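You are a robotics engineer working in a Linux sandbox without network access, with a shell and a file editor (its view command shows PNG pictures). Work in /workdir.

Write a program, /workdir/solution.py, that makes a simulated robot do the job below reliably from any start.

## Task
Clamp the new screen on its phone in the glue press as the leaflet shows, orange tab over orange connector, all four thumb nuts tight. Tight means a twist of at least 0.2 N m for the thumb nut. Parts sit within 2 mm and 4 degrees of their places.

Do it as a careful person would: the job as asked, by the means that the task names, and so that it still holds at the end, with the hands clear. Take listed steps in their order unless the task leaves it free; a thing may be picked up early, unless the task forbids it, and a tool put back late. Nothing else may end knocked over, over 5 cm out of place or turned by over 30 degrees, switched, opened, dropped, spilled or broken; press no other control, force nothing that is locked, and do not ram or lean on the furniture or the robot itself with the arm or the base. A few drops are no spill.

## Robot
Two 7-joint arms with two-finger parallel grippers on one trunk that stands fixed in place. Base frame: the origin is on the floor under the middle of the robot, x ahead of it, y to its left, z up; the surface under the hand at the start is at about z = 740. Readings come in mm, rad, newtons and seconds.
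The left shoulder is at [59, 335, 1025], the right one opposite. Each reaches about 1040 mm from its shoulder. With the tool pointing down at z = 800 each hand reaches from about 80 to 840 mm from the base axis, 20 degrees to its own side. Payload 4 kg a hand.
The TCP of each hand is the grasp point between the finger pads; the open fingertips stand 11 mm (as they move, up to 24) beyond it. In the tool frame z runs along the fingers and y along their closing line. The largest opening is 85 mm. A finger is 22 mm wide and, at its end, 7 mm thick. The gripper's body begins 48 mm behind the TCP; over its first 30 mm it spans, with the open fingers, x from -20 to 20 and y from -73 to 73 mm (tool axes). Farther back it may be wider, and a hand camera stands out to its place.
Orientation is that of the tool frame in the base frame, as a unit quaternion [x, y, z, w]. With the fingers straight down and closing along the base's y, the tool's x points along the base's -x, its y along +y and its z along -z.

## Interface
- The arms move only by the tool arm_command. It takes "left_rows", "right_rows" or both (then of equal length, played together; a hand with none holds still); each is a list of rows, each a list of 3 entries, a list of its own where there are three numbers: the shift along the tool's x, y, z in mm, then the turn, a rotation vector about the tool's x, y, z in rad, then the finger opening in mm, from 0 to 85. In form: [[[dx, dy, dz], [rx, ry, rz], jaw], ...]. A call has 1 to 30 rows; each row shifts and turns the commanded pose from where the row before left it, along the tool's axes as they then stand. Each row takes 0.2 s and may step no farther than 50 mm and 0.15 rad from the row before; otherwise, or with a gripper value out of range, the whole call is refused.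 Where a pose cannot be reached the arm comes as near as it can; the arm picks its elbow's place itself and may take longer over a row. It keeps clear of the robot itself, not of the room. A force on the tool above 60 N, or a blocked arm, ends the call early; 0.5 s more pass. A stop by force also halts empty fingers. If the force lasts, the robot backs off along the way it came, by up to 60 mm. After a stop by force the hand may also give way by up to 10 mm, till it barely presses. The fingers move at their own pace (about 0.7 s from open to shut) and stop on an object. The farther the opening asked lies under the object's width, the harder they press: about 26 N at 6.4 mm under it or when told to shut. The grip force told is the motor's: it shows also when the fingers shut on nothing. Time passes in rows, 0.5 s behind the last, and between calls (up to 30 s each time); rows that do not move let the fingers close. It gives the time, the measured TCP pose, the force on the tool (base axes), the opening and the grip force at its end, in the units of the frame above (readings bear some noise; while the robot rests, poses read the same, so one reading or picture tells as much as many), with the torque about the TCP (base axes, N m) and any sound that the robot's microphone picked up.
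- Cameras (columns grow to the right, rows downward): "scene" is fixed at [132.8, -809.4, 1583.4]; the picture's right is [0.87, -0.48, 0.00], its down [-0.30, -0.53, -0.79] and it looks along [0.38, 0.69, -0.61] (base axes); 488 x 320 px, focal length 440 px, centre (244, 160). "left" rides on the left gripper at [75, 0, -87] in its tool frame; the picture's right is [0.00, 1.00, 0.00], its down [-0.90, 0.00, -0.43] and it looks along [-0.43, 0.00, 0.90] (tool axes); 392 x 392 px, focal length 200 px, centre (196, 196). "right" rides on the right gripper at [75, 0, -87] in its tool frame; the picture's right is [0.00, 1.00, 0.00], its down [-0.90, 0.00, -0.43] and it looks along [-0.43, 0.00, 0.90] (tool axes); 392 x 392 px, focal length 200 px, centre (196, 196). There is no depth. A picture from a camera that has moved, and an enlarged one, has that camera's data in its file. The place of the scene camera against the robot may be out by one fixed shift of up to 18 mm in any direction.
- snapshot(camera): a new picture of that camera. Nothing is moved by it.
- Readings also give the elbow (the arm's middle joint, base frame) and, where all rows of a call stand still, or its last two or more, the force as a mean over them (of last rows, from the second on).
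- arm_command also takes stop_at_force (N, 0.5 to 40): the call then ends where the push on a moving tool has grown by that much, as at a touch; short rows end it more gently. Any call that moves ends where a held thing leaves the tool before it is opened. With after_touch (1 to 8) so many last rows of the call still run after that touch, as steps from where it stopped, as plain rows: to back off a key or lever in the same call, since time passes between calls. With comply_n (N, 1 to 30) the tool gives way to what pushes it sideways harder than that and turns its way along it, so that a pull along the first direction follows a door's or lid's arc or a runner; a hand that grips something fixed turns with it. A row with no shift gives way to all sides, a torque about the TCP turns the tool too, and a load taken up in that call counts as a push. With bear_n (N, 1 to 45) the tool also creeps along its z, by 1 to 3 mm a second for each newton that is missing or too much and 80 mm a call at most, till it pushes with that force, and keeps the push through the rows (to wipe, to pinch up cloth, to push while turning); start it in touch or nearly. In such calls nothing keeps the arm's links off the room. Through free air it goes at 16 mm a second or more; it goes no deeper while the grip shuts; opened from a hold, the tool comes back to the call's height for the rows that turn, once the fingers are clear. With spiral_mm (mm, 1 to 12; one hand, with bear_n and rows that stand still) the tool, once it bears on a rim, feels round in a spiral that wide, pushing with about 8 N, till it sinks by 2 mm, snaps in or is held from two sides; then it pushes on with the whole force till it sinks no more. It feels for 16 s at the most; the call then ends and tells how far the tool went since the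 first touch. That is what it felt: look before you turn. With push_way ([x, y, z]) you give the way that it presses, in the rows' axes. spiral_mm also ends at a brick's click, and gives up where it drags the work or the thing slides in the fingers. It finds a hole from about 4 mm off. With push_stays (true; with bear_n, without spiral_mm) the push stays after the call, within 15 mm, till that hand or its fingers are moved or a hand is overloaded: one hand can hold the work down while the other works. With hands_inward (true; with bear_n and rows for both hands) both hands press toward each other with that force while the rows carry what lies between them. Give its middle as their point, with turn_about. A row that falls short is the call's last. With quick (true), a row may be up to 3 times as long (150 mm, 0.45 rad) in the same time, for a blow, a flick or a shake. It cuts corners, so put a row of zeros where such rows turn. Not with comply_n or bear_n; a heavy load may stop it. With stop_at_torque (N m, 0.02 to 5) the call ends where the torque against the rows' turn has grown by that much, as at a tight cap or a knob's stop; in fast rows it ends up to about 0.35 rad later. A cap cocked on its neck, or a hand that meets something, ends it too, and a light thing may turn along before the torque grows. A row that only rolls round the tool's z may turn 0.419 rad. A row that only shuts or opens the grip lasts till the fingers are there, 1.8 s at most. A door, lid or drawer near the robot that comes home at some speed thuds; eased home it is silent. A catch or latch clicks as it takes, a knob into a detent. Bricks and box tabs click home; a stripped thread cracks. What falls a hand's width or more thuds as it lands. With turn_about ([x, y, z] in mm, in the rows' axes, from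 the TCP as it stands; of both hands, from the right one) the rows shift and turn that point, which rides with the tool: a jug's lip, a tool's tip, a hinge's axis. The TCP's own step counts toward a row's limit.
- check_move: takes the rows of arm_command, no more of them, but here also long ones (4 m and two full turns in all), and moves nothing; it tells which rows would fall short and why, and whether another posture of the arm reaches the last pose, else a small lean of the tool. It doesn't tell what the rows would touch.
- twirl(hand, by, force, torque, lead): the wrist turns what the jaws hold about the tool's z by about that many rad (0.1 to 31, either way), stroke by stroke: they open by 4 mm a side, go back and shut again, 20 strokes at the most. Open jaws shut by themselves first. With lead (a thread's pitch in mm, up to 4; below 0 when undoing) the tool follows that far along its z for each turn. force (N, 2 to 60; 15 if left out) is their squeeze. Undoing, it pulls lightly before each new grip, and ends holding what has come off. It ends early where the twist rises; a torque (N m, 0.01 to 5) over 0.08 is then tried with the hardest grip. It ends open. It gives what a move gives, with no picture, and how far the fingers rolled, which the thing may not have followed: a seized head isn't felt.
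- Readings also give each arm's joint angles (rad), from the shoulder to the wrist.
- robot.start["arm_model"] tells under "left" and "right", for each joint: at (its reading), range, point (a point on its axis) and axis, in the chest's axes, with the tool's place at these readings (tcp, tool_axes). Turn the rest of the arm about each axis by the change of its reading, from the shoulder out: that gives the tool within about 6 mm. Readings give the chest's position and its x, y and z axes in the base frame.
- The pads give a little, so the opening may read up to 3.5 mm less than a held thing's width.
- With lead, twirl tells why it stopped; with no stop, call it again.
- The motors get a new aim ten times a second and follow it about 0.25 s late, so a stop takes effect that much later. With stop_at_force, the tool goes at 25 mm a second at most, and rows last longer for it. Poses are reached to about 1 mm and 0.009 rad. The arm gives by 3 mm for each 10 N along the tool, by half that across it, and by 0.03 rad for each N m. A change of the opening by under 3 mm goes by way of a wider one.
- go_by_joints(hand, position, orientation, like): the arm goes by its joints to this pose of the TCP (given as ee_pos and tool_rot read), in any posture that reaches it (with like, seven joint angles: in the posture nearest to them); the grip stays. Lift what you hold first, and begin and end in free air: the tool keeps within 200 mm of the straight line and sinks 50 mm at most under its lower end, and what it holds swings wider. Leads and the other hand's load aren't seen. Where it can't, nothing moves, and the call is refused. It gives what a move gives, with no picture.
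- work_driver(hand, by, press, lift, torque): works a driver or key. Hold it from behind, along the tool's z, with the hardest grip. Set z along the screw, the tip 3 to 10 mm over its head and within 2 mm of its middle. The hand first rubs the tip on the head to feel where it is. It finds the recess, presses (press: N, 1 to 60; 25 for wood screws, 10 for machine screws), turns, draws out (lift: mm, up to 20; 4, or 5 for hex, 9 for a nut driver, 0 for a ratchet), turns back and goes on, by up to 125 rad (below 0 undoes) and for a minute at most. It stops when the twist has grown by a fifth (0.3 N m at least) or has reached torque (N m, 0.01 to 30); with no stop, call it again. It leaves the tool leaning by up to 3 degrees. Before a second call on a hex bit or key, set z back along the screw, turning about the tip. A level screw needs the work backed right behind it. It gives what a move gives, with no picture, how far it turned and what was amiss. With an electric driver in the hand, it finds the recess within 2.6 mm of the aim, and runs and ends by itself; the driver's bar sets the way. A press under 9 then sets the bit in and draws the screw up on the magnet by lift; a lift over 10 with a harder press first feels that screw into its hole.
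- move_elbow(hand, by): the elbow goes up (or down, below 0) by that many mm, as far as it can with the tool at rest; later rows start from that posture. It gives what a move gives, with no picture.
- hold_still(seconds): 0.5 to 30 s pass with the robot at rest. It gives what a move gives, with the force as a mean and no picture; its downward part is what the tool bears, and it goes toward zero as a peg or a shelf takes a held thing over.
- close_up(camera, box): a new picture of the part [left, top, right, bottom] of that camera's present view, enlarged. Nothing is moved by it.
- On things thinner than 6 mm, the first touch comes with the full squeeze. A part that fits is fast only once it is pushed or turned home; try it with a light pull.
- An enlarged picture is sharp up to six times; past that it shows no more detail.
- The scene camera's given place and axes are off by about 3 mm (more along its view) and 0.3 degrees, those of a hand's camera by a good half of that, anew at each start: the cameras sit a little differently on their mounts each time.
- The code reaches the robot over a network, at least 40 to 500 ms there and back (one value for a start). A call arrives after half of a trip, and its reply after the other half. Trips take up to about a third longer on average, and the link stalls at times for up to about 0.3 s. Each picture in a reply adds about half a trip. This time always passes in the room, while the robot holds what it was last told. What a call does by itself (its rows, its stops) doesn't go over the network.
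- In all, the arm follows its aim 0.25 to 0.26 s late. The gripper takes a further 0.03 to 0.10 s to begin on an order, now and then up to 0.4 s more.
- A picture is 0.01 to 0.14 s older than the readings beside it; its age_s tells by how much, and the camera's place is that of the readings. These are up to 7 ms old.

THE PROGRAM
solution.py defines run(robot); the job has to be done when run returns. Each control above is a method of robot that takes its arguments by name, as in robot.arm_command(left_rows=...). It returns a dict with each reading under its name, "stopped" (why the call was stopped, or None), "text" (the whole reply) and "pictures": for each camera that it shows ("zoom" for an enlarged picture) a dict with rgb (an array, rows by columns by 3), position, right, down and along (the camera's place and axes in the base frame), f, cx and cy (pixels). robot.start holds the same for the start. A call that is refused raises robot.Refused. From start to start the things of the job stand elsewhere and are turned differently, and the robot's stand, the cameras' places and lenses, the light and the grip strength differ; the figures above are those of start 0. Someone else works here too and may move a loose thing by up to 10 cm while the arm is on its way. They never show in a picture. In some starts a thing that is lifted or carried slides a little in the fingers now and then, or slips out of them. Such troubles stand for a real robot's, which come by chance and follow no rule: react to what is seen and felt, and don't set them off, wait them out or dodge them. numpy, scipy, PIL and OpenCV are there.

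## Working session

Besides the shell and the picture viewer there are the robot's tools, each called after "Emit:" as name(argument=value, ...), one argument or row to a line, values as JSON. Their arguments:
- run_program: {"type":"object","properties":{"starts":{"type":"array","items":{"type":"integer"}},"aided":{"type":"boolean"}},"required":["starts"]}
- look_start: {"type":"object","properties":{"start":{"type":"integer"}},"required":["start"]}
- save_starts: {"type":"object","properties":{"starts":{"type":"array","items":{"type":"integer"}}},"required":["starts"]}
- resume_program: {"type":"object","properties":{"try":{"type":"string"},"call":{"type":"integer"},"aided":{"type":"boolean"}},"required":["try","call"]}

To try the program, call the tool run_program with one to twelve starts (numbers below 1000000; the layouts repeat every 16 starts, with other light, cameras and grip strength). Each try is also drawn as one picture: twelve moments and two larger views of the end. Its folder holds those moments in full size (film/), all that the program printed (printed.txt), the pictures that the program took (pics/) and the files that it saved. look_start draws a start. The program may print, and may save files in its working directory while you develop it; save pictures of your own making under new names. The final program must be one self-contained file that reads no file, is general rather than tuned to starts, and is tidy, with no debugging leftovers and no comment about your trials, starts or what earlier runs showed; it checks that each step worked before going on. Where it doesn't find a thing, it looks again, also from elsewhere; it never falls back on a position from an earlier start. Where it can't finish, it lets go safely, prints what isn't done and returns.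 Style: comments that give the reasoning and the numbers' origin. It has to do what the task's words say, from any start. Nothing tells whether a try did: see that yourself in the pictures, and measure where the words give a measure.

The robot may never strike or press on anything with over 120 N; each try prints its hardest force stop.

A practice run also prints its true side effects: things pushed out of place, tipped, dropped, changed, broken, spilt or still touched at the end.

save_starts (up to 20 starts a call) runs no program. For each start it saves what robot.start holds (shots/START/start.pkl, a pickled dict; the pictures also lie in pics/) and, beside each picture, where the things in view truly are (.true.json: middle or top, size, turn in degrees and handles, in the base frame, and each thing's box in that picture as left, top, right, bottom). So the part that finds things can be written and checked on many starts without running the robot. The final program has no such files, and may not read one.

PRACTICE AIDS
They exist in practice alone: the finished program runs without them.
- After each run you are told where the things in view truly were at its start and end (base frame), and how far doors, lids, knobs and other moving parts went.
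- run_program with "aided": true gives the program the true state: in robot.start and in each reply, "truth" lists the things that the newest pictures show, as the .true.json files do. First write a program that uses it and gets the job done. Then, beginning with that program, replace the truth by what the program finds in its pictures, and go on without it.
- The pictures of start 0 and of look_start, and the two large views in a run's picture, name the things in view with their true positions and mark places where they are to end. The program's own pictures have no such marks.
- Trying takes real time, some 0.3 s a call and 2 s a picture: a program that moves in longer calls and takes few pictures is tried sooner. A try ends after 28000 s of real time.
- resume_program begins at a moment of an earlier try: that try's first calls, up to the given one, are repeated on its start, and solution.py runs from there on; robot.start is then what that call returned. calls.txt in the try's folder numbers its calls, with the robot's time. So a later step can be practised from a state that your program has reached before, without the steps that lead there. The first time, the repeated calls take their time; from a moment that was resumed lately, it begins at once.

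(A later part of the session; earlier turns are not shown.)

View /workdir/pics/m1.png

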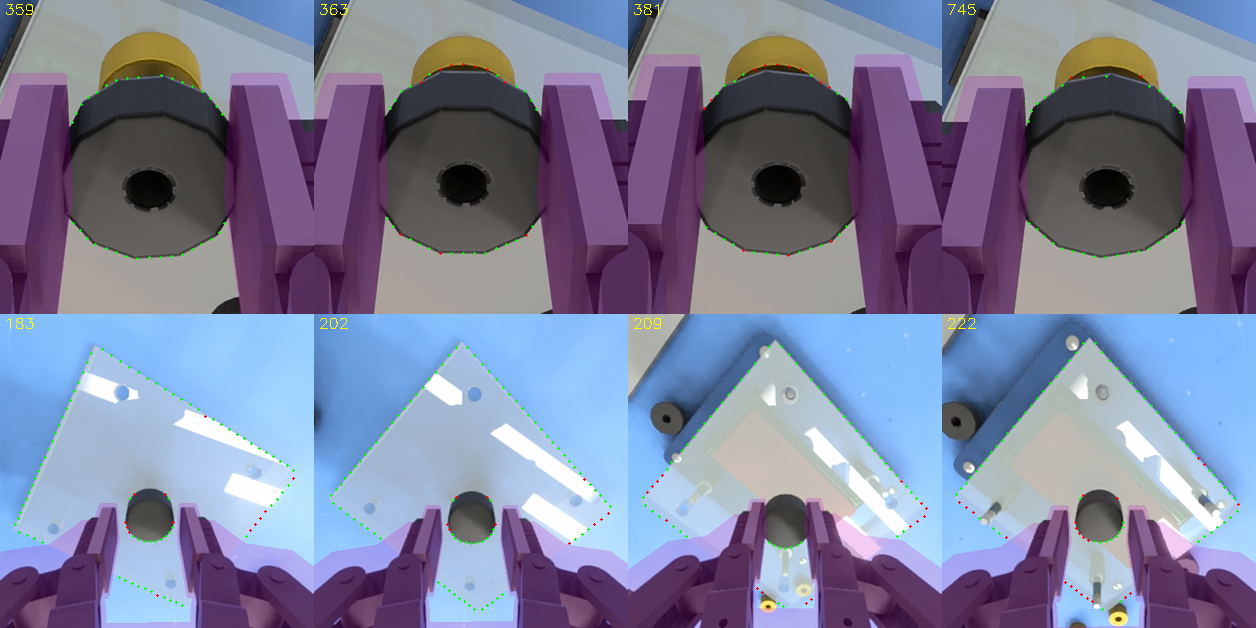

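```bash
cd /workdir; wc -l dev/p*.py; cat dev/p1_model.py
```

```text
  311 dev/p1_model.py
  278 dev/p2_vision.py
  205 dev/p3_arm.py
  294 dev/p4_plan.py
  500 dev/p5_job.py
 1588 total
"""Clamp a new screen on its phone in the glue press.

The leaflet's order is: mould, phone, screen, pressure pad, press plate, four rubber buffers,
four thumb nuts. The hand cameras first survey the bench and are calibrated on the press. Each
part is then looked at closely, gripped, measured in the fingers, lowered by feel and looked at
again in its place. Last, the nuts are tightened crosswise against the wrist's torque reading.

Lengths are in mm, angles in rad, forces in N. A pose is a 4 x 4 matrix in the base frame.
"""
from dataclasses import dataclass
from functools import lru_cache
from itertools import product

import cv2
import numpy as np
from scipy.ndimage import gaussian_filter1d, map_coordinates
from scipy.spatial.transform import Rotation

# ------------------------------------------------------------------------------------------------
# Poses
# ------------------------------------------------------------------------------------------------

UP = np.array([0.0, 0.0, 1.0])


def rotation(vector):
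    return cv2.Rodrigues(np.array(vector, float))[0]


def pose_of(position=(0, 0, 0), axes=np.eye(3)):
    pose = np.eye(4)
    pose[:3, :3], pose[:3, 3] = axes, position
    return pose


def level_pose(x=0.0, y=0.0, z=0.0, yaw=0.0):
    return pose_of((x, y, z), rotation(yaw * UP))


def shifted(pose, shift):
    """The pose moved along the base axes."""
    return pose_of(pose[:3, 3] + shift, pose[:3, :3])


def nudged(pose, change):
    """The pose after a shift and a turn (six numbers) along its own axes."""
    return pose @ pose_of(change[:3], rotation(change[3:]))


def raised(pose, height):
    return shifted(pose, height * UP)


def change_between(pose, other):
    """The shift and turn that nudge the one pose into the other."""
    step = inverse(pose) @ other
    return np.r_[step[:3, 3], Rotation.from_matrix(step[:3, :3]).as_rotvec()]


def inverse(pose):
    return np.linalg.inv(pose)


def carry(pose, points):
    """Points given in the pose's own frame, in the frame that the pose is given in."""
    return np.asarray(points, float) @ pose[:3, :3].T + pose[:3, 3]


def yaw_of(pose):
    return np.arctan2(pose[1, 0], pose[0, 0])


def tilt_of(pose):
    return np.arccos(np.clip(pose[2, 2], -1, 1))


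def wrapped(angle, period=2 * np.pi):
    return (angle + period / 2) % period - period / 2


def apart(pose, other):
    """Distance as seen from above."""
    return np.linalg.norm(pose[:2, 3] - other[:2, 3])


def ramp(value, low, high):
    return np.clip((value - low) / (high - low), 0, 1)


# ------------------------------------------------------------------------------------------------
# The parts. Outlines were measured in calibrated close-ups, heights by touch. A part's frame has
# its origin in the middle of its underside, x along its length (towards the orange end) and z up.
# ------------------------------------------------------------------------------------------------

@dataclass
class Edges:
    """Points on edges that have one colour on their inner side."""
    colour: str
    points: np.ndarray   # x, y
    normals: np.ndarray  # pointing outward
    section: list        # corners of the wall under these points: (mm outward, z)


def side(colour, start, end, section, pitch=5.0):
    """A straight edge; the inside lies to the left on the way from start to end."""
    start, end = np.array(start, float), np.array(end, float)
    length = np.linalg.norm(end - start)
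    points = np.linspace(start, end, max(3, int(length / pitch) + 1))
    dx, dy = (end - start) / length
    return Edges(colour, points, np.tile([dy, -dx], (len(points), 1)), section)


def joined(pieces):
    return Edges(pieces[0].colour, np.vstack([p.points for p in pieces]),
                 np.vstack([p.normals for p in pieces]), pieces[0].section)


def rectangle(colour, x0, x1, y, section, corner=2.0, pitch=5.0):
    return joined([side(colour, (x0 + corner, -y), (x1 - corner, -y), section, pitch),
                   side(colour, (x1, corner - y), (x1, y - corner), section, pitch),
                   side(colour, (x1 - corner, y), (x0 + corner, y), section, pitch),
                   side(colour, (x0, y - corner), (x0, corner - y), section, pitch)])


def circle(colour, radius, section, count=48, middle=(0, 0)):
    angles = np.arange(count) * 2 * np.pi / count
    normals = np.stack([np.cos(angles), np.sin(angles)], 1)
    return Edges(colour, np.add(middle, radius * normals), normals, section)


def mirrored(edges):
    """The edges and their mirror images in the other three quadrants."""
    return joined([Edges(edges.colour, edges.points * sign, edges.normals * sign, edges.section)
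                   for sign in ((1, 1), (-1, 1), (1, -1), (-1, -1))])


def wall(height):
    return [(0, 0), (0, height)]


def printed(z):
    return [(0, z)]


@dataclass(eq=False)
class Kind:
    """What is known beforehand about one sort of part."""
    name: str
    size: tuple            # length, width, height
    edges: list
    spot: tuple            # colour and x, y of a patch from which the search for it starts
    period: float = np.pi  # it is the same after this turn; 0 for a round part
    grip: float = 0.0      # width between the fingers
    tips: float = 0.0      # height of the fingertips over its underside when it is gripped
    posts: tuple = ()      # x, y, radius and top of round things that stand on it

    @property
    def round(self):
        return self.period == 0


QUADRANTS = [(1, 1), (-1, -1), (1, -1), (-1, 1)]  # crosswise, the order for tightening

# The press's frame lies in the top of its base, with x along the phone.
BASE_HEIGHT = 12.0
STUDS = [(44.0 * a, 46.5 * b) for a, b in QUADRANTS]
RIVETS = [(77.0 * a, 55.0 * b) for a, b in QUADRANTS]
STUD_HEIGHT, SHOULDER_HEIGHT, GUIDE_HEIGHT = 49.1, 22.0, 4.0
BOARD_HEIGHT, PEDESTAL_HEIGHT = 5.7, 12.7  # the parts board, and its rests for phone and screen
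MOULD_FLOOR, PHONE_FLOOR = 5.5, 7.3
KNOB_RADIUS, KNOB_TOP = 12.0, 32.0
PITCH = 1.0  # M6 thread

RIVET_EDGES = joined([circle('metal', 3.9, printed(0.4), 16, rivet) for rivet in RIVETS])
PRESS = Kind('press', (174, 130, 0), spot=('metal', RIVETS[0]),
             edges=[RIVET_EDGES, rectangle('shaded', -87, 87, 65, printed(0), 8, 12)],
             posts=tuple((*stud, *post) for stud in STUDS
                         for post in ((3, STUD_HEIGHT), (6, SHOULDER_HEIGHT))))
BOARD = Kind('parts board', (160, 270, BOARD_HEIGHT), spot=('metal', (65, 120)),
             edges=[rectangle('metal', -80, 80, 135, wall(BOARD_HEIGHT), 8, 12)])
MOULD = Kind('mould', (126, 60, 9.5), spot=('green', (0, 0)), grip=60, tips=1.5, edges=[
    mirrored(side('green', (38, 29.9), (2, 29.9), wall(5))),
    mirrored(side('green', (57, 29.9), (45, 29.9), wall(8.5), 4)),
    mirrored(side('green', (62.9, 1), (62.9, 5), wall(5))),
    mirrored(side('green', (62.9, 13), (62.9, 25), wall(5) + [(-1.2, 8.5)], 4))])
PHONE = Kind('phone', (116, 52, 8.6), spot=('yellow', (47, 0)), period=2 * np.pi, grip=52, tips=1.8,
             edges=[rectangle('yellow', 39.65, 53.8, 9.0, printed(PHONE_FLOOR), pitch=2.5),
                    rectangle('dark', -19.85, 33.9, 20.0, printed(PHONE_FLOOR)),
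                    rectangle('green', -49.75, -24.0, 20.0, printed(PHONE_FLOOR), pitch=4)])
SCREEN = Kind('screen', (112.6, 48.6, 2.6), spot=('yellow', (50, 0)), period=2 * np.pi, grip=48.6,
              tips=-0.4, edges=[
                  rectangle('yellow', 43.7, 56.1, 9.05, printed(2.7), pitch=2),
                  mirrored(side('dark', (51, 24.3), (2, 24.3), printed(2.6))),
                  mirrored(side('dark', (56.1, 12), (56.1, 20), printed(2.6), 2.5)),
                  side('dark', (-56.1, 9), (-56.1, -9), printed(2.6), 3)])
PAD = Kind('pressure pad', (112, 48, 8.6), spot=('red', (0, 0)), grip=48, tips=2.0,
           edges=[rectangle('red', -55.8, 55.8, 24, wall(8.4), 5, 4)])
PLATE = Kind('press plate', (132, 120, 8), spot=('dark', (0, 0)), grip=2 * KNOB_RADIUS, tips=12.0,
             posts=((0, 0, KNOB_RADIUS, KNOB_TOP),),
             edges=[rectangle('pale', -66, 66, 60, wall(8), 4),
                    circle('dark', KNOB_RADIUS, [(0, 8), (0, KNOB_TOP - 0.5)], 24)])
BUFFER = Kind('rubber buffer', (18, 18, 10), spot=('yellow', (0, 0)), period=0, grip=18, tips=1.8,
              edges=[circle('yellow', 8.95, wall(9.8))])
# The nut's head has twelve sides, 26 mm across the corners, and stands on a neck 4 mm high.
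NUT = Kind('thumb nut', (26, 26, 14), spot=('dark', (0, 0)), period=0, grip=26, tips=2.5,
           edges=[circle('dark', 12.65, [(0, 4.2), (0, 13.7)])])

NEEDED = {MOULD: 1, PHONE: 1, SCREEN: 1, PAD: 1, PLATE: 1, BUFFER: 4, NUT: 4}  # in leaflet order
# The heights of their undersides over the press's base.
PHONE_LEVEL, SCREEN_LEVEL, PAD_LEVEL, PLATE_LEVEL, BUFFER_LEVEL, NUT_LEVEL = np.cumsum(
    [MOULD_FLOOR, PHONE_FLOOR, SCREEN.size[2], PAD.size[2], PLATE.size[2], BUFFER.size[2]])


@dataclass(eq=False)
class Part:
    kind: Kind
    pose: np.ndarray

    @property
    def top(self):
        return max(self.corners()[:, 2].max(), *(self.pose[2, 3] + top for *_, top in self.kind.posts), 0)

    def corners(self, margin=0.0):
        """The corners of a box round the part."""
        length, width, height = self.kind.size
        return carry(self.pose, [(a * (length / 2 + margin), b * (width / 2 + margin), z)
                                 for a, b in QUADRANTS for z in (0, height)])

    def beside(self, points):
        """How far points lie outside the part's outline (below 0: inside), and how far over it."""
        local = carry(inverse(self.pose), points)
        length, width, height = self.kind.size
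        if self.kind.round:
            return np.hypot(local[..., 0], local[..., 1]) - length / 2, local[..., 2] - height
        out = abs(local[..., :2]) - (length / 2, width / 2)
        return (np.linalg.norm(np.maximum(out, 0), axis=-1) + np.minimum(out.max(-1), 0),
                local[..., 2] - height)

    def clearance(self, points):
        """How near the points come to the part, if within 8 mm. Heights count fourfold, being known that much
        better than places."""
        points = points[points[:, 2] < self.top + 2]
        if len(points) == 0:
            return 8.0
        aside, over = self.beside(points)
        gaps = [np.maximum(aside, 4 * over).min()]
        local = carry(inverse(self.pose), points)
        for x, y, radius, top in self.kind.posts:
            aside = np.hypot(local[:, 0] - x, local[:, 1] - y) - radius
            gaps.append(np.maximum(aside, 4 * (local[:, 2] - top)).min())
        return min(gaps)


# ------------------------------------------------------------------------------------------------
# The hand, in the tool's frame
# ------------------------------------------------------------------------------------------------

TOOL_DOWN = np.diag([-1.0, 1.0, -1.0])
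CAMERA_PITCH = np.arctan2(0.43, 0.9028)
NOMINAL_MOUNT = pose_of((75, 0, -87.5), np.array([
    [0, 1, 0], [-np.cos(CAMERA_PITCH), 0, -np.sin(CAMERA_PITCH)],
    [-np.sin(CAMERA_PITCH), 0, np.cos(CAMERA_PITCH)]]).T)
FINGER_HALF_WIDTH = 11.0


def tip_reach(opening):
    """How far the fingertips stand beyond the TCP. They swing on a link 57.5 mm long, whose end
    stands 37 mm out when they are open: 10.8 mm then, 23.9 mm when they are shut."""
    return 10.8 + np.sqrt(57.5 ** 2 - (37 - (85 - opening) / 2) ** 2) - 44.0


def prism(x_range, outline):
    """The 2 x 2 x 2 corners of a body with a four-sided outline in y and z."""
    return np.array([[(x, y, z) for y, z in outline] for x in x_range], float).reshape(2, 2, 2, 3)


def block(x_range, y_range, z_range):
    return prism(x_range, list(product(y_range, z_range)))


def finger_bodies(opening):
    """The pad, its carrier and the links of both fingers."""
    tip, face = tip_reach(opening), opening / 2
    one = [block((-FINGER_HALF_WIDTH, FINGER_HALF_WIDTH), (face, face + 7.5), (tip - 38, tip)),
           prism((-13.5, 13.5), [(face + 3, tip - 48), (face + 6, tip - 19),
                                 (face + 28, tip - 48), (face + 12, tip - 19)]),
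           prism((-20, 20), [(7, -78), (face + 2, tip - 39), (70, -78), (face + 31, tip - 46)])]
    return one + [body * (1, -1, 1) for body in one]


PALM = block((-20, 20), (-45, 45), (-78, -48))
HOUSING = block((-40, 40), (-45, 45), (-140, -78))
CAMERA_BODY = block((50, 105), (-25, 25), (-118, -78))


def filled(body, pitch):
    """Points all through a body, no farther apart than the pitch."""
    for axis in range(3):
        first, last = np.moveaxis(body, axis, 0)
        count = int(np.ceil(np.linalg.norm(last - first, axis=-1).max() / pitch)) + 1
        body = np.linspace(first, last, count, axis=axis)
    return body.reshape(-1, 3)


@lru_cache(maxsize=None)
def hand_points(opening, shut):
    """Points of the hand as it shuts from one opening to another."""
    fingers = [filled(body, 6) for width in (opening, shut) for body in finger_bodies(width)]
    return np.vstack(fingers + [filled(body, 20) for body in (PALM, HOUSING, CAMERA_BODY)])
```

```bash
cd /workdir; cat dev/p2_vision.py
```

```text
# ------------------------------------------------------------------------------------------------
# Pictures
# ------------------------------------------------------------------------------------------------

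def likeness(colour, rgb):
    """How much pixels look like a colour, about 0 to 1. The pixels are scaled so that the bench's
    blue channel is 1. Shares of the channel sum are used, as they hardly depend on the light:
    blue less red is about 0.33 on the bench and the press, 0.2 on the clear plate and 0 on grey."""
    red, green, blue = np.moveaxis(rgb / (rgb.sum(-1, keepdims=True) + 0.05), -1, 0)
    if colour == 'green':
        return ramp(green - np.maximum(red, blue), 0.04, 0.14)
    if colour == 'red':
        return ramp(red - np.maximum(green, blue), 0.18, 0.30)
    if colour == 'yellow':
        return ramp(np.minimum(red, green) - blue, 0.08, 0.20)
    if colour == 'pale':  # only the step from one side of an edge to the other has a meaning
        return (0.4 - (blue - red)) / 0.08
    if colour == 'shaded':  # likewise
        return -np.log(rgb.max(-1) + 0.02) / 0.3
    bluish = ramp(blue - red, 0.10, 0.24)
    if colour == 'blue':
        return bluish
    if colour == 'metal':
        return (1 - bluish) * ramp(rgb.min(-1), 0.15, 0.3)
    return ramp(rgb.max(-1), 0.7, 0.35) * (1 - 0.9 * bluish) * ramp(np.ptp(rgb, axis=-1), 0.3, 0.15)


def stated_tool(picture):
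    """The tool's pose as a picture's data give it; its axes are finer than the readings'."""
    axes = np.stack([picture['right'], picture['down'], picture['along']], 1)
    stated = pose_of(picture['position'], Rotation.from_matrix(axes).as_matrix())
    return stated @ inverse(NOMINAL_MOUNT)


class Camera:
    """A hand camera's calibration."""

    def __init__(self, picture, tool):
        self.mount = NOMINAL_MOUNT
        self.shifts = []
        self.note(picture, tool)
        rgb = picture['rgb'].astype(float)
        bench = rgb[(rgb[..., 2] > 1.6 * rgb[..., 0]) & (rgb[..., 2] > 60)]
        self.level = np.median(bench[:, 2]) if len(bench) else 200.0

    def note(self, picture, tool):
        """The place that a picture states and the TCP's reading differ by a fixed shift of about
        1 mm. Its median over all pictures so far is taken as the bias."""
        self.shifts.append(stated_tool(picture)[:3, 3] - tool[:3, 3])
        self.bias = np.median(self.shifts, axis=0)


class View:
    """A picture of a hand camera, with what is needed to measure in it."""

    def __init__(self, picture, camera, opening):
        self.camera, self.opening = camera, opening
        self.rgb = picture['rgb'].astype(np.float32) / np.float32(camera.level)
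        self.focus = picture['f']
        self.centre = np.array([picture['cx'], picture['cy']]) - 0.5  # pixel middles are at +0.5
        self.stated_tool = stated_tool(picture)
        self.hidden = np.zeros(self.rgb.shape[:2], np.uint8)
        for body in finger_bodies(opening) + [PALM]:
            self.hide(carry(self.tool, body.reshape(-1, 3)))

    @property
    def tool(self):
        return shifted(self.stated_tool, -self.camera.bias)

    @property
    def pose(self):
        return self.tool @ self.camera.mount

    def project(self, points):
        local = carry(inverse(self.pose), points)
        return local[..., :2] / np.maximum(local[..., 2:], 1) * self.focus + self.centre

    def hide(self, points):
        """Leaves out what lies behind the convex body with these corners."""
        hull = cv2.convexHull(np.clip(self.project(points), -2e4, 2e4).round().astype(np.int32))
        cv2.fillConvexPoly(self.hidden, hull, 1)
        cv2.polylines(self.hidden, [hull], True, 1, 1 + int(self.focus / 150))

    def shows(self, pixels):
        at = [pixels[..., 1], pixels[..., 0]]
        return map_coordinates(self.hidden, at, order=0, mode='constant', cval=1) == 0

    def colours(self, pixels):
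        at = [pixels[..., 1], pixels[..., 0]]
        return np.stack([map_coordinates(self.rgb[..., c], at, order=1, mode='nearest')
                         for c in range(3)], -1)


# ------------------------------------------------------------------------------------------------
# Coarse search: the bench as seen from straight above
# ------------------------------------------------------------------------------------------------

MAP_CORNER = np.array([230.0, -480.0])  # with MAP_SIZE: all that the hands reach on the bench
MAP_SIZE = (760, 1120)                  # one cell a millimetre


def look_up(grid, points):
    """The values of a map at base-frame points."""
    rows = np.clip(points[..., 0] - MAP_CORNER[0] + 0.5, 0, MAP_SIZE[0] - 1).astype(np.int32)
    columns = np.clip(points[..., 1] - MAP_CORNER[1] + 0.5, 0, MAP_SIZE[1] - 1).astype(np.int32)
    return grid[rows, columns]


def map_points(z):
    """The base-frame point of each map cell, on the plane at height z."""
    return np.dstack([np.moveaxis(np.indices(MAP_SIZE), 0, -1) + MAP_CORNER, np.full(MAP_SIZE, z)])


def top_view(views, z):
    """The views laid on the plane at height z; each cell comes from the view most straight over
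    it. Cells that no view shows are black, like the floor."""
    rgb = np.zeros(MAP_SIZE + (3,), np.float32)
    best = np.full(MAP_SIZE, np.inf, np.float32)
    rows, columns = np.indices(MAP_SIZE, np.float32, sparse=True)
    on_plane = np.array([[0, 1, MAP_CORNER[0]], [1, 0, MAP_CORNER[1]], [0, 0, z], [0, 0, 1]])
    for view in views:
        lens = np.array([[view.focus, 0, view.centre[0]], [0, view.focus, view.centre[1]], [0, 0, 1]])
        warp = (lens @ inverse(view.pose)[:3] @ on_plane, MAP_SIZE[::-1])
        hidden = cv2.warpPerspective(view.hidden, *warp, borderValue=1,
                                     flags=cv2.WARP_INVERSE_MAP | cv2.INTER_NEAREST)
        colours = cv2.warpPerspective(view.rgb, *warp, borderMode=cv2.BORDER_REPLICATE,
                                      flags=cv2.WARP_INVERSE_MAP | cv2.INTER_LINEAR)
        x, y = view.pose[:2, 3] - MAP_CORNER
        offset = np.hypot(rows - x, columns - y)
        better = (hidden == 0) & (offset < best)
        rgb[better], best[better] = colours[better], offset[better]
    return cv2.GaussianBlur(rgb, (0, 0), 0.8)


def small_patches(patches, largest):
    """Drops the patches of more than so many square millimetres."""
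    _, labels, stats, _ = cv2.connectedComponentsWithStats((patches > 0.4).astype(np.uint8))
    return patches * (stats[labels, cv2.CC_STAT_AREA] < largest)


def search(kind, views, z):
    """Places where a part of this kind may lie on a surface at height z, as (score, pose), the
    best first. The score is the share of its edges that show the right change of colour."""
    rgb = top_view(views, z + kind.size[2] * 0.6)
    colour, spot = kind.spot
    maps = {c: likeness(c, rgb) for c in {colour} | {edges.colour for edges in kind.edges}}
    patches = maps[colour]
    if kind is PRESS:  # a rivet has 50 square mm; the board and the leaflet are grey too
        patches = small_patches(patches, 200)
    elif colour == 'dark':  # the screen has 5500; the floor is dark too
        patches = small_patches(patches, 9000)
    if kind.round:  # a ring's middle is its hole
        patches = cv2.blur(patches, (11, 11))
    step = 2 if kind.round or kind is PRESS else 5 if kind is BOARD else 3
    starts = np.argwhere(patches[::step, ::step] > 0.4) * step + MAP_CORNER
    if len(starts) == 0:
        return []
    span = 3.0 if kind in (PRESS, PHONE, SCREEN) else 4.5  # from an edge to the pixels compared
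    found = []
    for yaw in np.arange(0, kind.period or 1e-3, np.radians(2 if kind is PRESS else 3)):
        turn = rotation(yaw * UP)[:2, :2]
        middles = (starts - turn @ spot).astype(np.float32)
        steps = []
        for edges in kind.edges:
            thin = slice(None, None, 1 + len(edges.points) // 50)
            points, normals = edges.points[thin] @ turn.T, edges.normals[thin] @ turn.T
            inner, outer = [look_up(maps[edges.colour], middles[:, None] + (points + d * normals))
                            for d in (-span, span)]
            steps.append(np.clip(inner - outer, 0, 1))
        scores = np.hstack(steps).mean(1)
        found += [(scores[i], *middles[i], yaw) for i in np.flatnonzero(scores > 0.35)]
    found = np.array(sorted(found, reverse=True)).reshape(-1, 4)
    places = []
    while len(found) and len(places) < 16:
        score, x, y, yaw = found[0]
        near = np.linalg.norm(found[:, 1:3] - (x, y), axis=1) < 0.8 * kind.size[1]
        # The score has a flat top, so its middle is a better guess than its highest point.
        turns = wrapped(found[:, 3] - yaw, kind.period or 1)
        top = near & (found[:, 0] > score - 0.04) & (abs(turns) < 0.2)
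        places.append((score, level_pose(*found[top, 1:3].mean(0), z, yaw + turns[top].mean())))
        found = found[~near]
    return places


# ------------------------------------------------------------------------------------------------
# Fine measurement: fitting a part's edges to close-ups
# ------------------------------------------------------------------------------------------------

@dataclass
class Sighting:
    """Edge points of a part and the pixels at which one view shows them."""
    view: View
    points: np.ndarray   # in the part's frame
    pixels: np.ndarray
    normals: np.ndarray  # across the edge, in the picture
    scale: np.ndarray    # mm a pixel
    expected: int        # how many points ought to show

    def misses(self, pose):
        """How far, in mm, the edges of a part at this pose lie from those seen."""
        offsets = self.view.project(carry(pose, self.points)) - self.pixels
        return (offsets * self.normals).sum(1) * self.scale


def sight(edges, view, pose, reach):
    """Looks for the edges within reach (mm) of where a part at this pose would have them."""
    eye = carry(inverse(pose), view.pose[:3, 3])
    # Of a wall's corners, the one that the camera sees farthest out makes the outline.
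    out, height = np.array(edges.section, float).T
    eye_out = ((eye[:2] - edges.points) * edges.normals).sum(1)
    corner = np.argmax((out - eye_out[:, None]) / (eye[2] - height), axis=1)
    points = np.c_[edges.points + out[corner, None] * edges.normals, height[corner]]
    outward = np.c_[edges.normals, np.zeros(len(points))]
    pixels = view.project(carry(pose, points))
    along = view.project(carry(pose, points + 0.1 * np.cross(UP, outward))) - pixels
    along /= np.linalg.norm(along, axis=1, keepdims=True) + 1e-9
    across = np.stack([along[:, 1], -along[:, 0]], 1)
    away = view.project(carry(pose, points + 0.1 * outward)) - pixels
    across *= np.sign((away * across).sum(1))[:, None]
    scale = np.linalg.norm(points - eye, axis=1) / view.focus

    # Colour profiles across the edge in half pixels, each the mean of five lines.
    span = max(reach / np.median(scale), 2.0)
    steps = np.arange(-int(2 * span) - 6, int(2 * span) + 7) / 2
    lines = pixels[:, None] + steps[:, None] * across[:, None]
    profile = np.mean([view.colours(lines + d * along[:, None]) for d in (-2, -1, 0, 1, 2)], axis=0)
    clear = view.shows(lines)
    slope = np.linalg.norm(gaussian_filter1d(profile, 1.6, axis=1, order=1), axis=2)
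    like = likeness(edges.colour, profile)
    drop = np.clip(np.roll(like, 5, 1) - np.roll(like, -5, 1), 0, 1)
    before, after = np.roll(slope, 1, 1), np.roll(slope, -1, 1)
    usable = ((slope >= before) & (slope > after) & (drop > 0.2) & (slope > 0.006)
              & (abs(steps) <= span) & np.roll(clear, 5, 1) & np.roll(clear, -5, 1))
    merit = usable * np.sqrt(slope) * drop * np.exp(-0.5 * (steps / span) ** 2)
    best = (np.arange(len(points)), merit.argmax(1))
    seen = merit[best] > 0
    bend = np.maximum(2 * slope[best] - before[best] - after[best], 1e-9)
    peak = steps[best[1]] + 0.25 * (after[best] - before[best]) / bend  # top of the parabola
    due = clear[:, len(steps) // 2 - 5] & clear[:, len(steps) // 2 + 5]
    return Sighting(view, points[seen], (pixels + peak[:, None] * across)[seen], across[seen],
                    scale[seen], int((seen | due).sum()))


def robust_solve(misses, spread, tolerance, start):
    """The small changes that make misses(changes) least. spread is how large each is expected to
    be; misses well over the tolerance hardly count. Neighbouring edge points share their errors,
    so each counts as if it were good to twice the tolerance."""
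    x, unit = start / spread, np.eye(len(spread))
    for widen in (4, 2, 1, 1, 1):  # Gauss-Newton steps, with ever less patience for outliers
        now = misses(x * spread)
        slopes = np.stack([(misses((x + 1e-3 * step) * spread) - now) / 1e-3 for step in unit])
        weighted = slopes / (1 + (now / (widen * tolerance)) ** 2) / (2 * tolerance) ** 2
        x = x - np.linalg.solve(weighted @ slopes.T + unit, weighted @ now + x)
    return x * spread


def fit(kind, views, guess, spread, reach=7.0):
    """Refines a part's pose; spread is the guess's doubt along and about the part's own axes.
    Returns the pose and the share of the visible edges that lie within 0.5 mm or a pixel of it."""
    pose, share = guess, 0.0
    spread = np.array(spread, float)
    if kind.round:
        spread[5] = 1e-6
    for reach in (reach, 0.6 * reach, min(reach, 2.5), 1.2, 0.9):
        sightings = [sight(edges, view, pose, reach) for view in views for edges in kind.edges]
        if sum(len(s.points) for s in sightings) < 12:
            return guess, 0.0

        def misses(change):
            return np.concatenate([s.misses(nudged(guess, change)) for s in sightings])

        change = robust_solve(misses, spread, max(0.12, reach / 8), change_between(guess, pose))
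        pose = nudged(guess, change)
        close = abs(misses(change)) < np.concatenate([np.maximum(s.scale, 0.5) for s in sightings])
        share = close.sum() / sum(s.expected for s in sightings)
    return pose, share
```

```bash
cd /workdir; cat dev/p3_arm.py
```

```text
# ------------------------------------------------------------------------------------------------
# The arms
# ------------------------------------------------------------------------------------------------

class Trouble(Exception):
    """A step has gone wrong; the bench has to be looked over before it is tried again."""


# From the arm model: the wrist lies 309.5 mm behind the TCP and at most 736 mm from the shoulder.
WRIST, REACH = 309.5, 731.0
# The roll is the tool's heading as seen from its shoulder: at pi the camera is on the far side.
# The last joint ends just short of 0 and 2 pi, and near its ends the elbow swings out.
LEAST_ROLL, MOST_ROLL = 0.55, 5.75
GIVE = 0.3  # mm a newton, along the tool
ROW_SHIFT, ROW_TURN, ROW_ROLL, CALL_ROWS = 45.0, 0.145, 0.41, 30  # inside the interface's limits


def tool_pose(position, heading, lean=(0, 0, 0)):
    """The tool pointing down, turned to a heading and then tipped by the rotation vector lean."""
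    return pose_of(position, rotation(lean) @ rotation(heading * UP) @ TOOL_DOWN)


def lean_of(tool):
    axis = np.cross(-UP, tool[:3, 2])
    sine = np.linalg.norm(axis)
    return axis * np.arctan2(sine, -tool[2, 2]) / max(sine, 1e-9)


def heading_of(tool):
    return yaw_of(rotation(-lean_of(tool)) @ tool[:3, :3] @ TOOL_DOWN)


class Arm:
    def __init__(self, robot, name):
        self.robot, self.name = robot, name
        self.side = 1 if name == 'left' else -1
        self.shoulder = np.array([60.0, 330.0 * self.side, 1025.0])
        self.read(robot.start)
        self.aim = self.pose
        self.jaw = min(self.width, 85.0)  # the opening asked for
        self.lens = robot.start['pictures'][name]
        self.camera = Camera(self.lens, self.pose)

    def read(self, reply):
        def reading(key):
            return np.array(reply[f'{self.name}_{key}'], float)

        self.pose = pose_of(reading('ee_pos'), Rotation.from_quat(reading('tool_rot')).as_matrix())
        self.width = float(reading('grip_width'))
        self.force, self.torque = reading('contact_force'), reading('wrist_torque')
        self.elbow = reading('elbow')
        # The last joint tells the roll roughly, but without doubt about whole turns.
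        rough = np.pi - self.side * reading('joint angles')[6]
        self.roll = rough + wrapped(self.roll_at(self.pose) - rough)

    def bearing(self, position):
        return np.arctan2(position[1] - self.shoulder[1], position[0] - self.shoulder[0])

    def roll_at(self, tool):
        return (heading_of(tool) - self.bearing(tool[:3, 3])) % (2 * np.pi)

    def stretch(self, tool):
        """The distance from shoulder to wrist."""
        return np.linalg.norm(tool[:3, 3] - WRIST * tool[:3, 2] - self.shoulder)

    def within_reach(self, tool):
        """The pose, tipped about the TCP towards the shoulder as far as the arm's length asks."""
        if self.stretch(tool) <= REACH:
            return tool
        home, back = self.shoulder - tool[:3, 3], -tool[:3, 2]
        distance = np.linalg.norm(home)
        allowed = (distance ** 2 + WRIST ** 2 - REACH ** 2) / (2 * distance * WRIST)
        excess = np.arccos(back @ home / distance) - np.arccos(min(allowed, 1))
        axis = np.cross(back, home)
        return pose_of(tool[:3, 3], rotation(axis / np.linalg.norm(axis) * excess) @ tool[:3, :3])

    def play(self, changes, **options):
        """Runs rows of six numbers each. Returns why they were stopped, or None."""
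        rows = [[list(map(float, c[:3])), list(map(float, c[3:])), float(self.jaw)] for c in changes]
        for first in range(0, len(rows), CALL_ROWS):
            options[f'{self.name}_rows'] = rows[first:first + CALL_ROWS]
            reply = self.robot.arm_command(**options)
            self.read(reply)
            self.follow_aim(changes[first:first + CALL_ROWS], reply['stopped'])
            if 'bear_n' in options:  # the commanded pose has crept along
                self.aim = raised(self.aim, self.pose[2, 3] - self.aim[2, 3] - self.force[2] * GIVE)
            if reply['stopped']:
                return reply['stopped']
        return None

    def follow_aim(self, changes, stopped):
        """Rows move the commanded pose, which no reading tells. The tool comes to rest about
        0.4 mm from it, anew after each move, so a running mean of that error estimates it."""
        def distance(aim):
            return np.linalg.norm(change_between(aim, self.pose) * (1, 1, 1, 100, 100, 100))

        way = []
        for change in changes:
            way += [nudged(self.aim, share * change) for share in np.linspace(0, 1, 21)]
            self.aim = way[-1]
        if stopped:  # it then lies on the rows' line, as far along as the tool got
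            self.aim = min(way, key=distance)
        if distance(self.aim) > 4:
            self.aim = self.pose
        elif np.any(changes) and not stopped and np.linalg.norm(self.force) < 3:
            self.aim = nudged(self.aim, change_between(self.aim, self.pose) / 4)

    def way_to(self, goal, step):
        """Rows along the straight line to a pose, rolling the way that the last joint allows."""
        start, end = self.aim[:3, 3], goal[:3, 3]
        roll = self.roll + wrapped(self.roll_at(self.aim) - self.roll)
        headings = self.bearing(start) + roll, self.bearing(end) + self.roll_at(goal)
        count = int(np.linalg.norm(end - start) / step) + 1
        while True:
            stages = zip(*[np.linspace(a, b, count + 1)[1:] for a, b in (
                (start, end), headings, (lean_of(self.aim), lean_of(goal)))])
            poses = [self.aim] + [self.within_reach(tool_pose(*stage)) for stage in stages]
            changes = np.array([change_between(a, b) for a, b in zip(poses, poses[1:])])
            turn = max(np.linalg.norm(changes[:, 3:], axis=1).max(), np.ptp(headings) / count)
            if turn <= ROW_TURN:
                return changes
            count = max(count + 1, int(count * turn / ROW_TURN))

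    def move(self, goal):
        """Goes through free air."""
        stopped = self.play(self.way_to(goal, ROW_SHIFT))
        if stopped:
            raise Trouble(f'the {self.name} arm was {stopped}')
        if np.linalg.norm(self.pose[:3, 3] - goal[:3, 3]) > 12:
            raise Trouble(f'the {self.name} arm has fallen short')

    def feel(self, goal, step=5.0, force=6.0):
        """Goes until it touches something, and tells whether it did. A stop comes 0.25 s late and
        the arm gives by 1 mm for 3 N, so each mm of the step adds some 4 N to the touch."""
        return self.play(self.way_to(goal, step), stop_at_force=force) is not None

    def rise(self, height):
        self.move(raised(self.aim, height))

    def touch_down(self, depth, force=3.0):
        """Sinks slowly by so much at most, and tells whether it touched something."""
        return self.feel(raised(self.aim, -depth), step=1, force=force)

    def settle(self, goal, points, tolerance):
        """Goes to the goal again and again, until it comes to rest with the points (in the tool's
        frame) within the tolerance of where the goal has them; heights count less. The joints
        stop in steps, so each time the tool leans a hair differently, which brings other steps."""
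        for attempt in range(24):
            off = (carry(self.pose, points) - carry(goal, points)) * (1, 1, 0.4)
            if np.linalg.norm(off, axis=1).max() < tolerance * (1 + attempt / 24):
                return
            lean = 0.003 * np.array([np.cos(2.4 * attempt), np.sin(2.4 * attempt), 0])
            self.feel(nudged(goal, (0, 0, 0, *lean)), force=3)

    def turning(self, axis, angle, step):
        """Rows that turn the tool clockwise, as seen from above, about a pose's vertical."""
        upright = np.linalg.norm(lean_of(self.pose)) < 0.02
        count = int(abs(angle) / min(step, ROW_ROLL if upright else ROW_TURN)) + 1
        if upright and apart(self.pose, axis) < 1:  # a pure roll may be faster than other rows
            return [np.array([0, 0, 0, 0, 0, angle / count])] * count
        count = max(count, int(abs(angle) / ROW_TURN) + 1)
        pivot = pose_of(axis[:3, 3])
        turned = pivot @ level_pose(yaw=-angle / count) @ inverse(pivot) @ self.aim
        return [change_between(self.aim, turned)] * count

    def free_turn(self, axis):
        """How far the tool can turn clockwise about a pose's vertical."""
        pivot = pose_of(axis[:3, 3])
        for angle in np.arange(0, self.roll - LEAST_ROLL, 0.05):
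            if self.stretch(pivot @ level_pose(yaw=-angle) @ inverse(pivot) @ self.pose) > REACH:
                return angle
        return self.roll - LEAST_ROLL

    def raise_elbow(self):
        """The elbow drifts outward in some moves, where it could meet the wall; this brings it
        back to the top of its circle about the line from shoulder to wrist."""
        line = self.pose[:3, 3] - WRIST * self.pose[:3, 2] - self.shoulder
        line /= np.linalg.norm(line)
        spoke = self.elbow - self.shoulder
        spoke -= (spoke @ line) * line
        sag = np.linalg.norm(spoke) * np.hypot(*line[:2]) - spoke[2]
        if sag > 0.25 * np.linalg.norm(spoke):
            self.read(self.robot.move_elbow(hand=self.name, by=float(sag)))

    def set_jaw(self, opening):
        self.jaw = float(np.clip(opening, 0, 85))
        self.play([np.zeros(6)])

    def look(self, points):
        """A close-up that takes in these points."""
        local = carry(inverse(self.pose @ self.camera.mount), points)
        pixels = local[:, :2] / np.maximum(local[:, 2:], 1) * self.lens['f']
        pixels += self.lens['cx'], self.lens['cy']
        whole = len(self.lens['rgb'])
        size = np.clip(np.ptp(pixels, axis=0).max(), whole / 6, whole)  # sharp up to six times
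        corner = np.clip((pixels.min(0) + pixels.max(0) - size) / 2, 0, whole - size)
        return self.close_up([*corner, *(corner + size)])

    def close_up(self, box):
        reply = self.robot.close_up(camera=self.name, box=[float(v) for v in box])
        picture = reply['pictures']['zoom']
        self.camera.note(picture, self.pose)
        return View(picture, self.camera, self.width)
```

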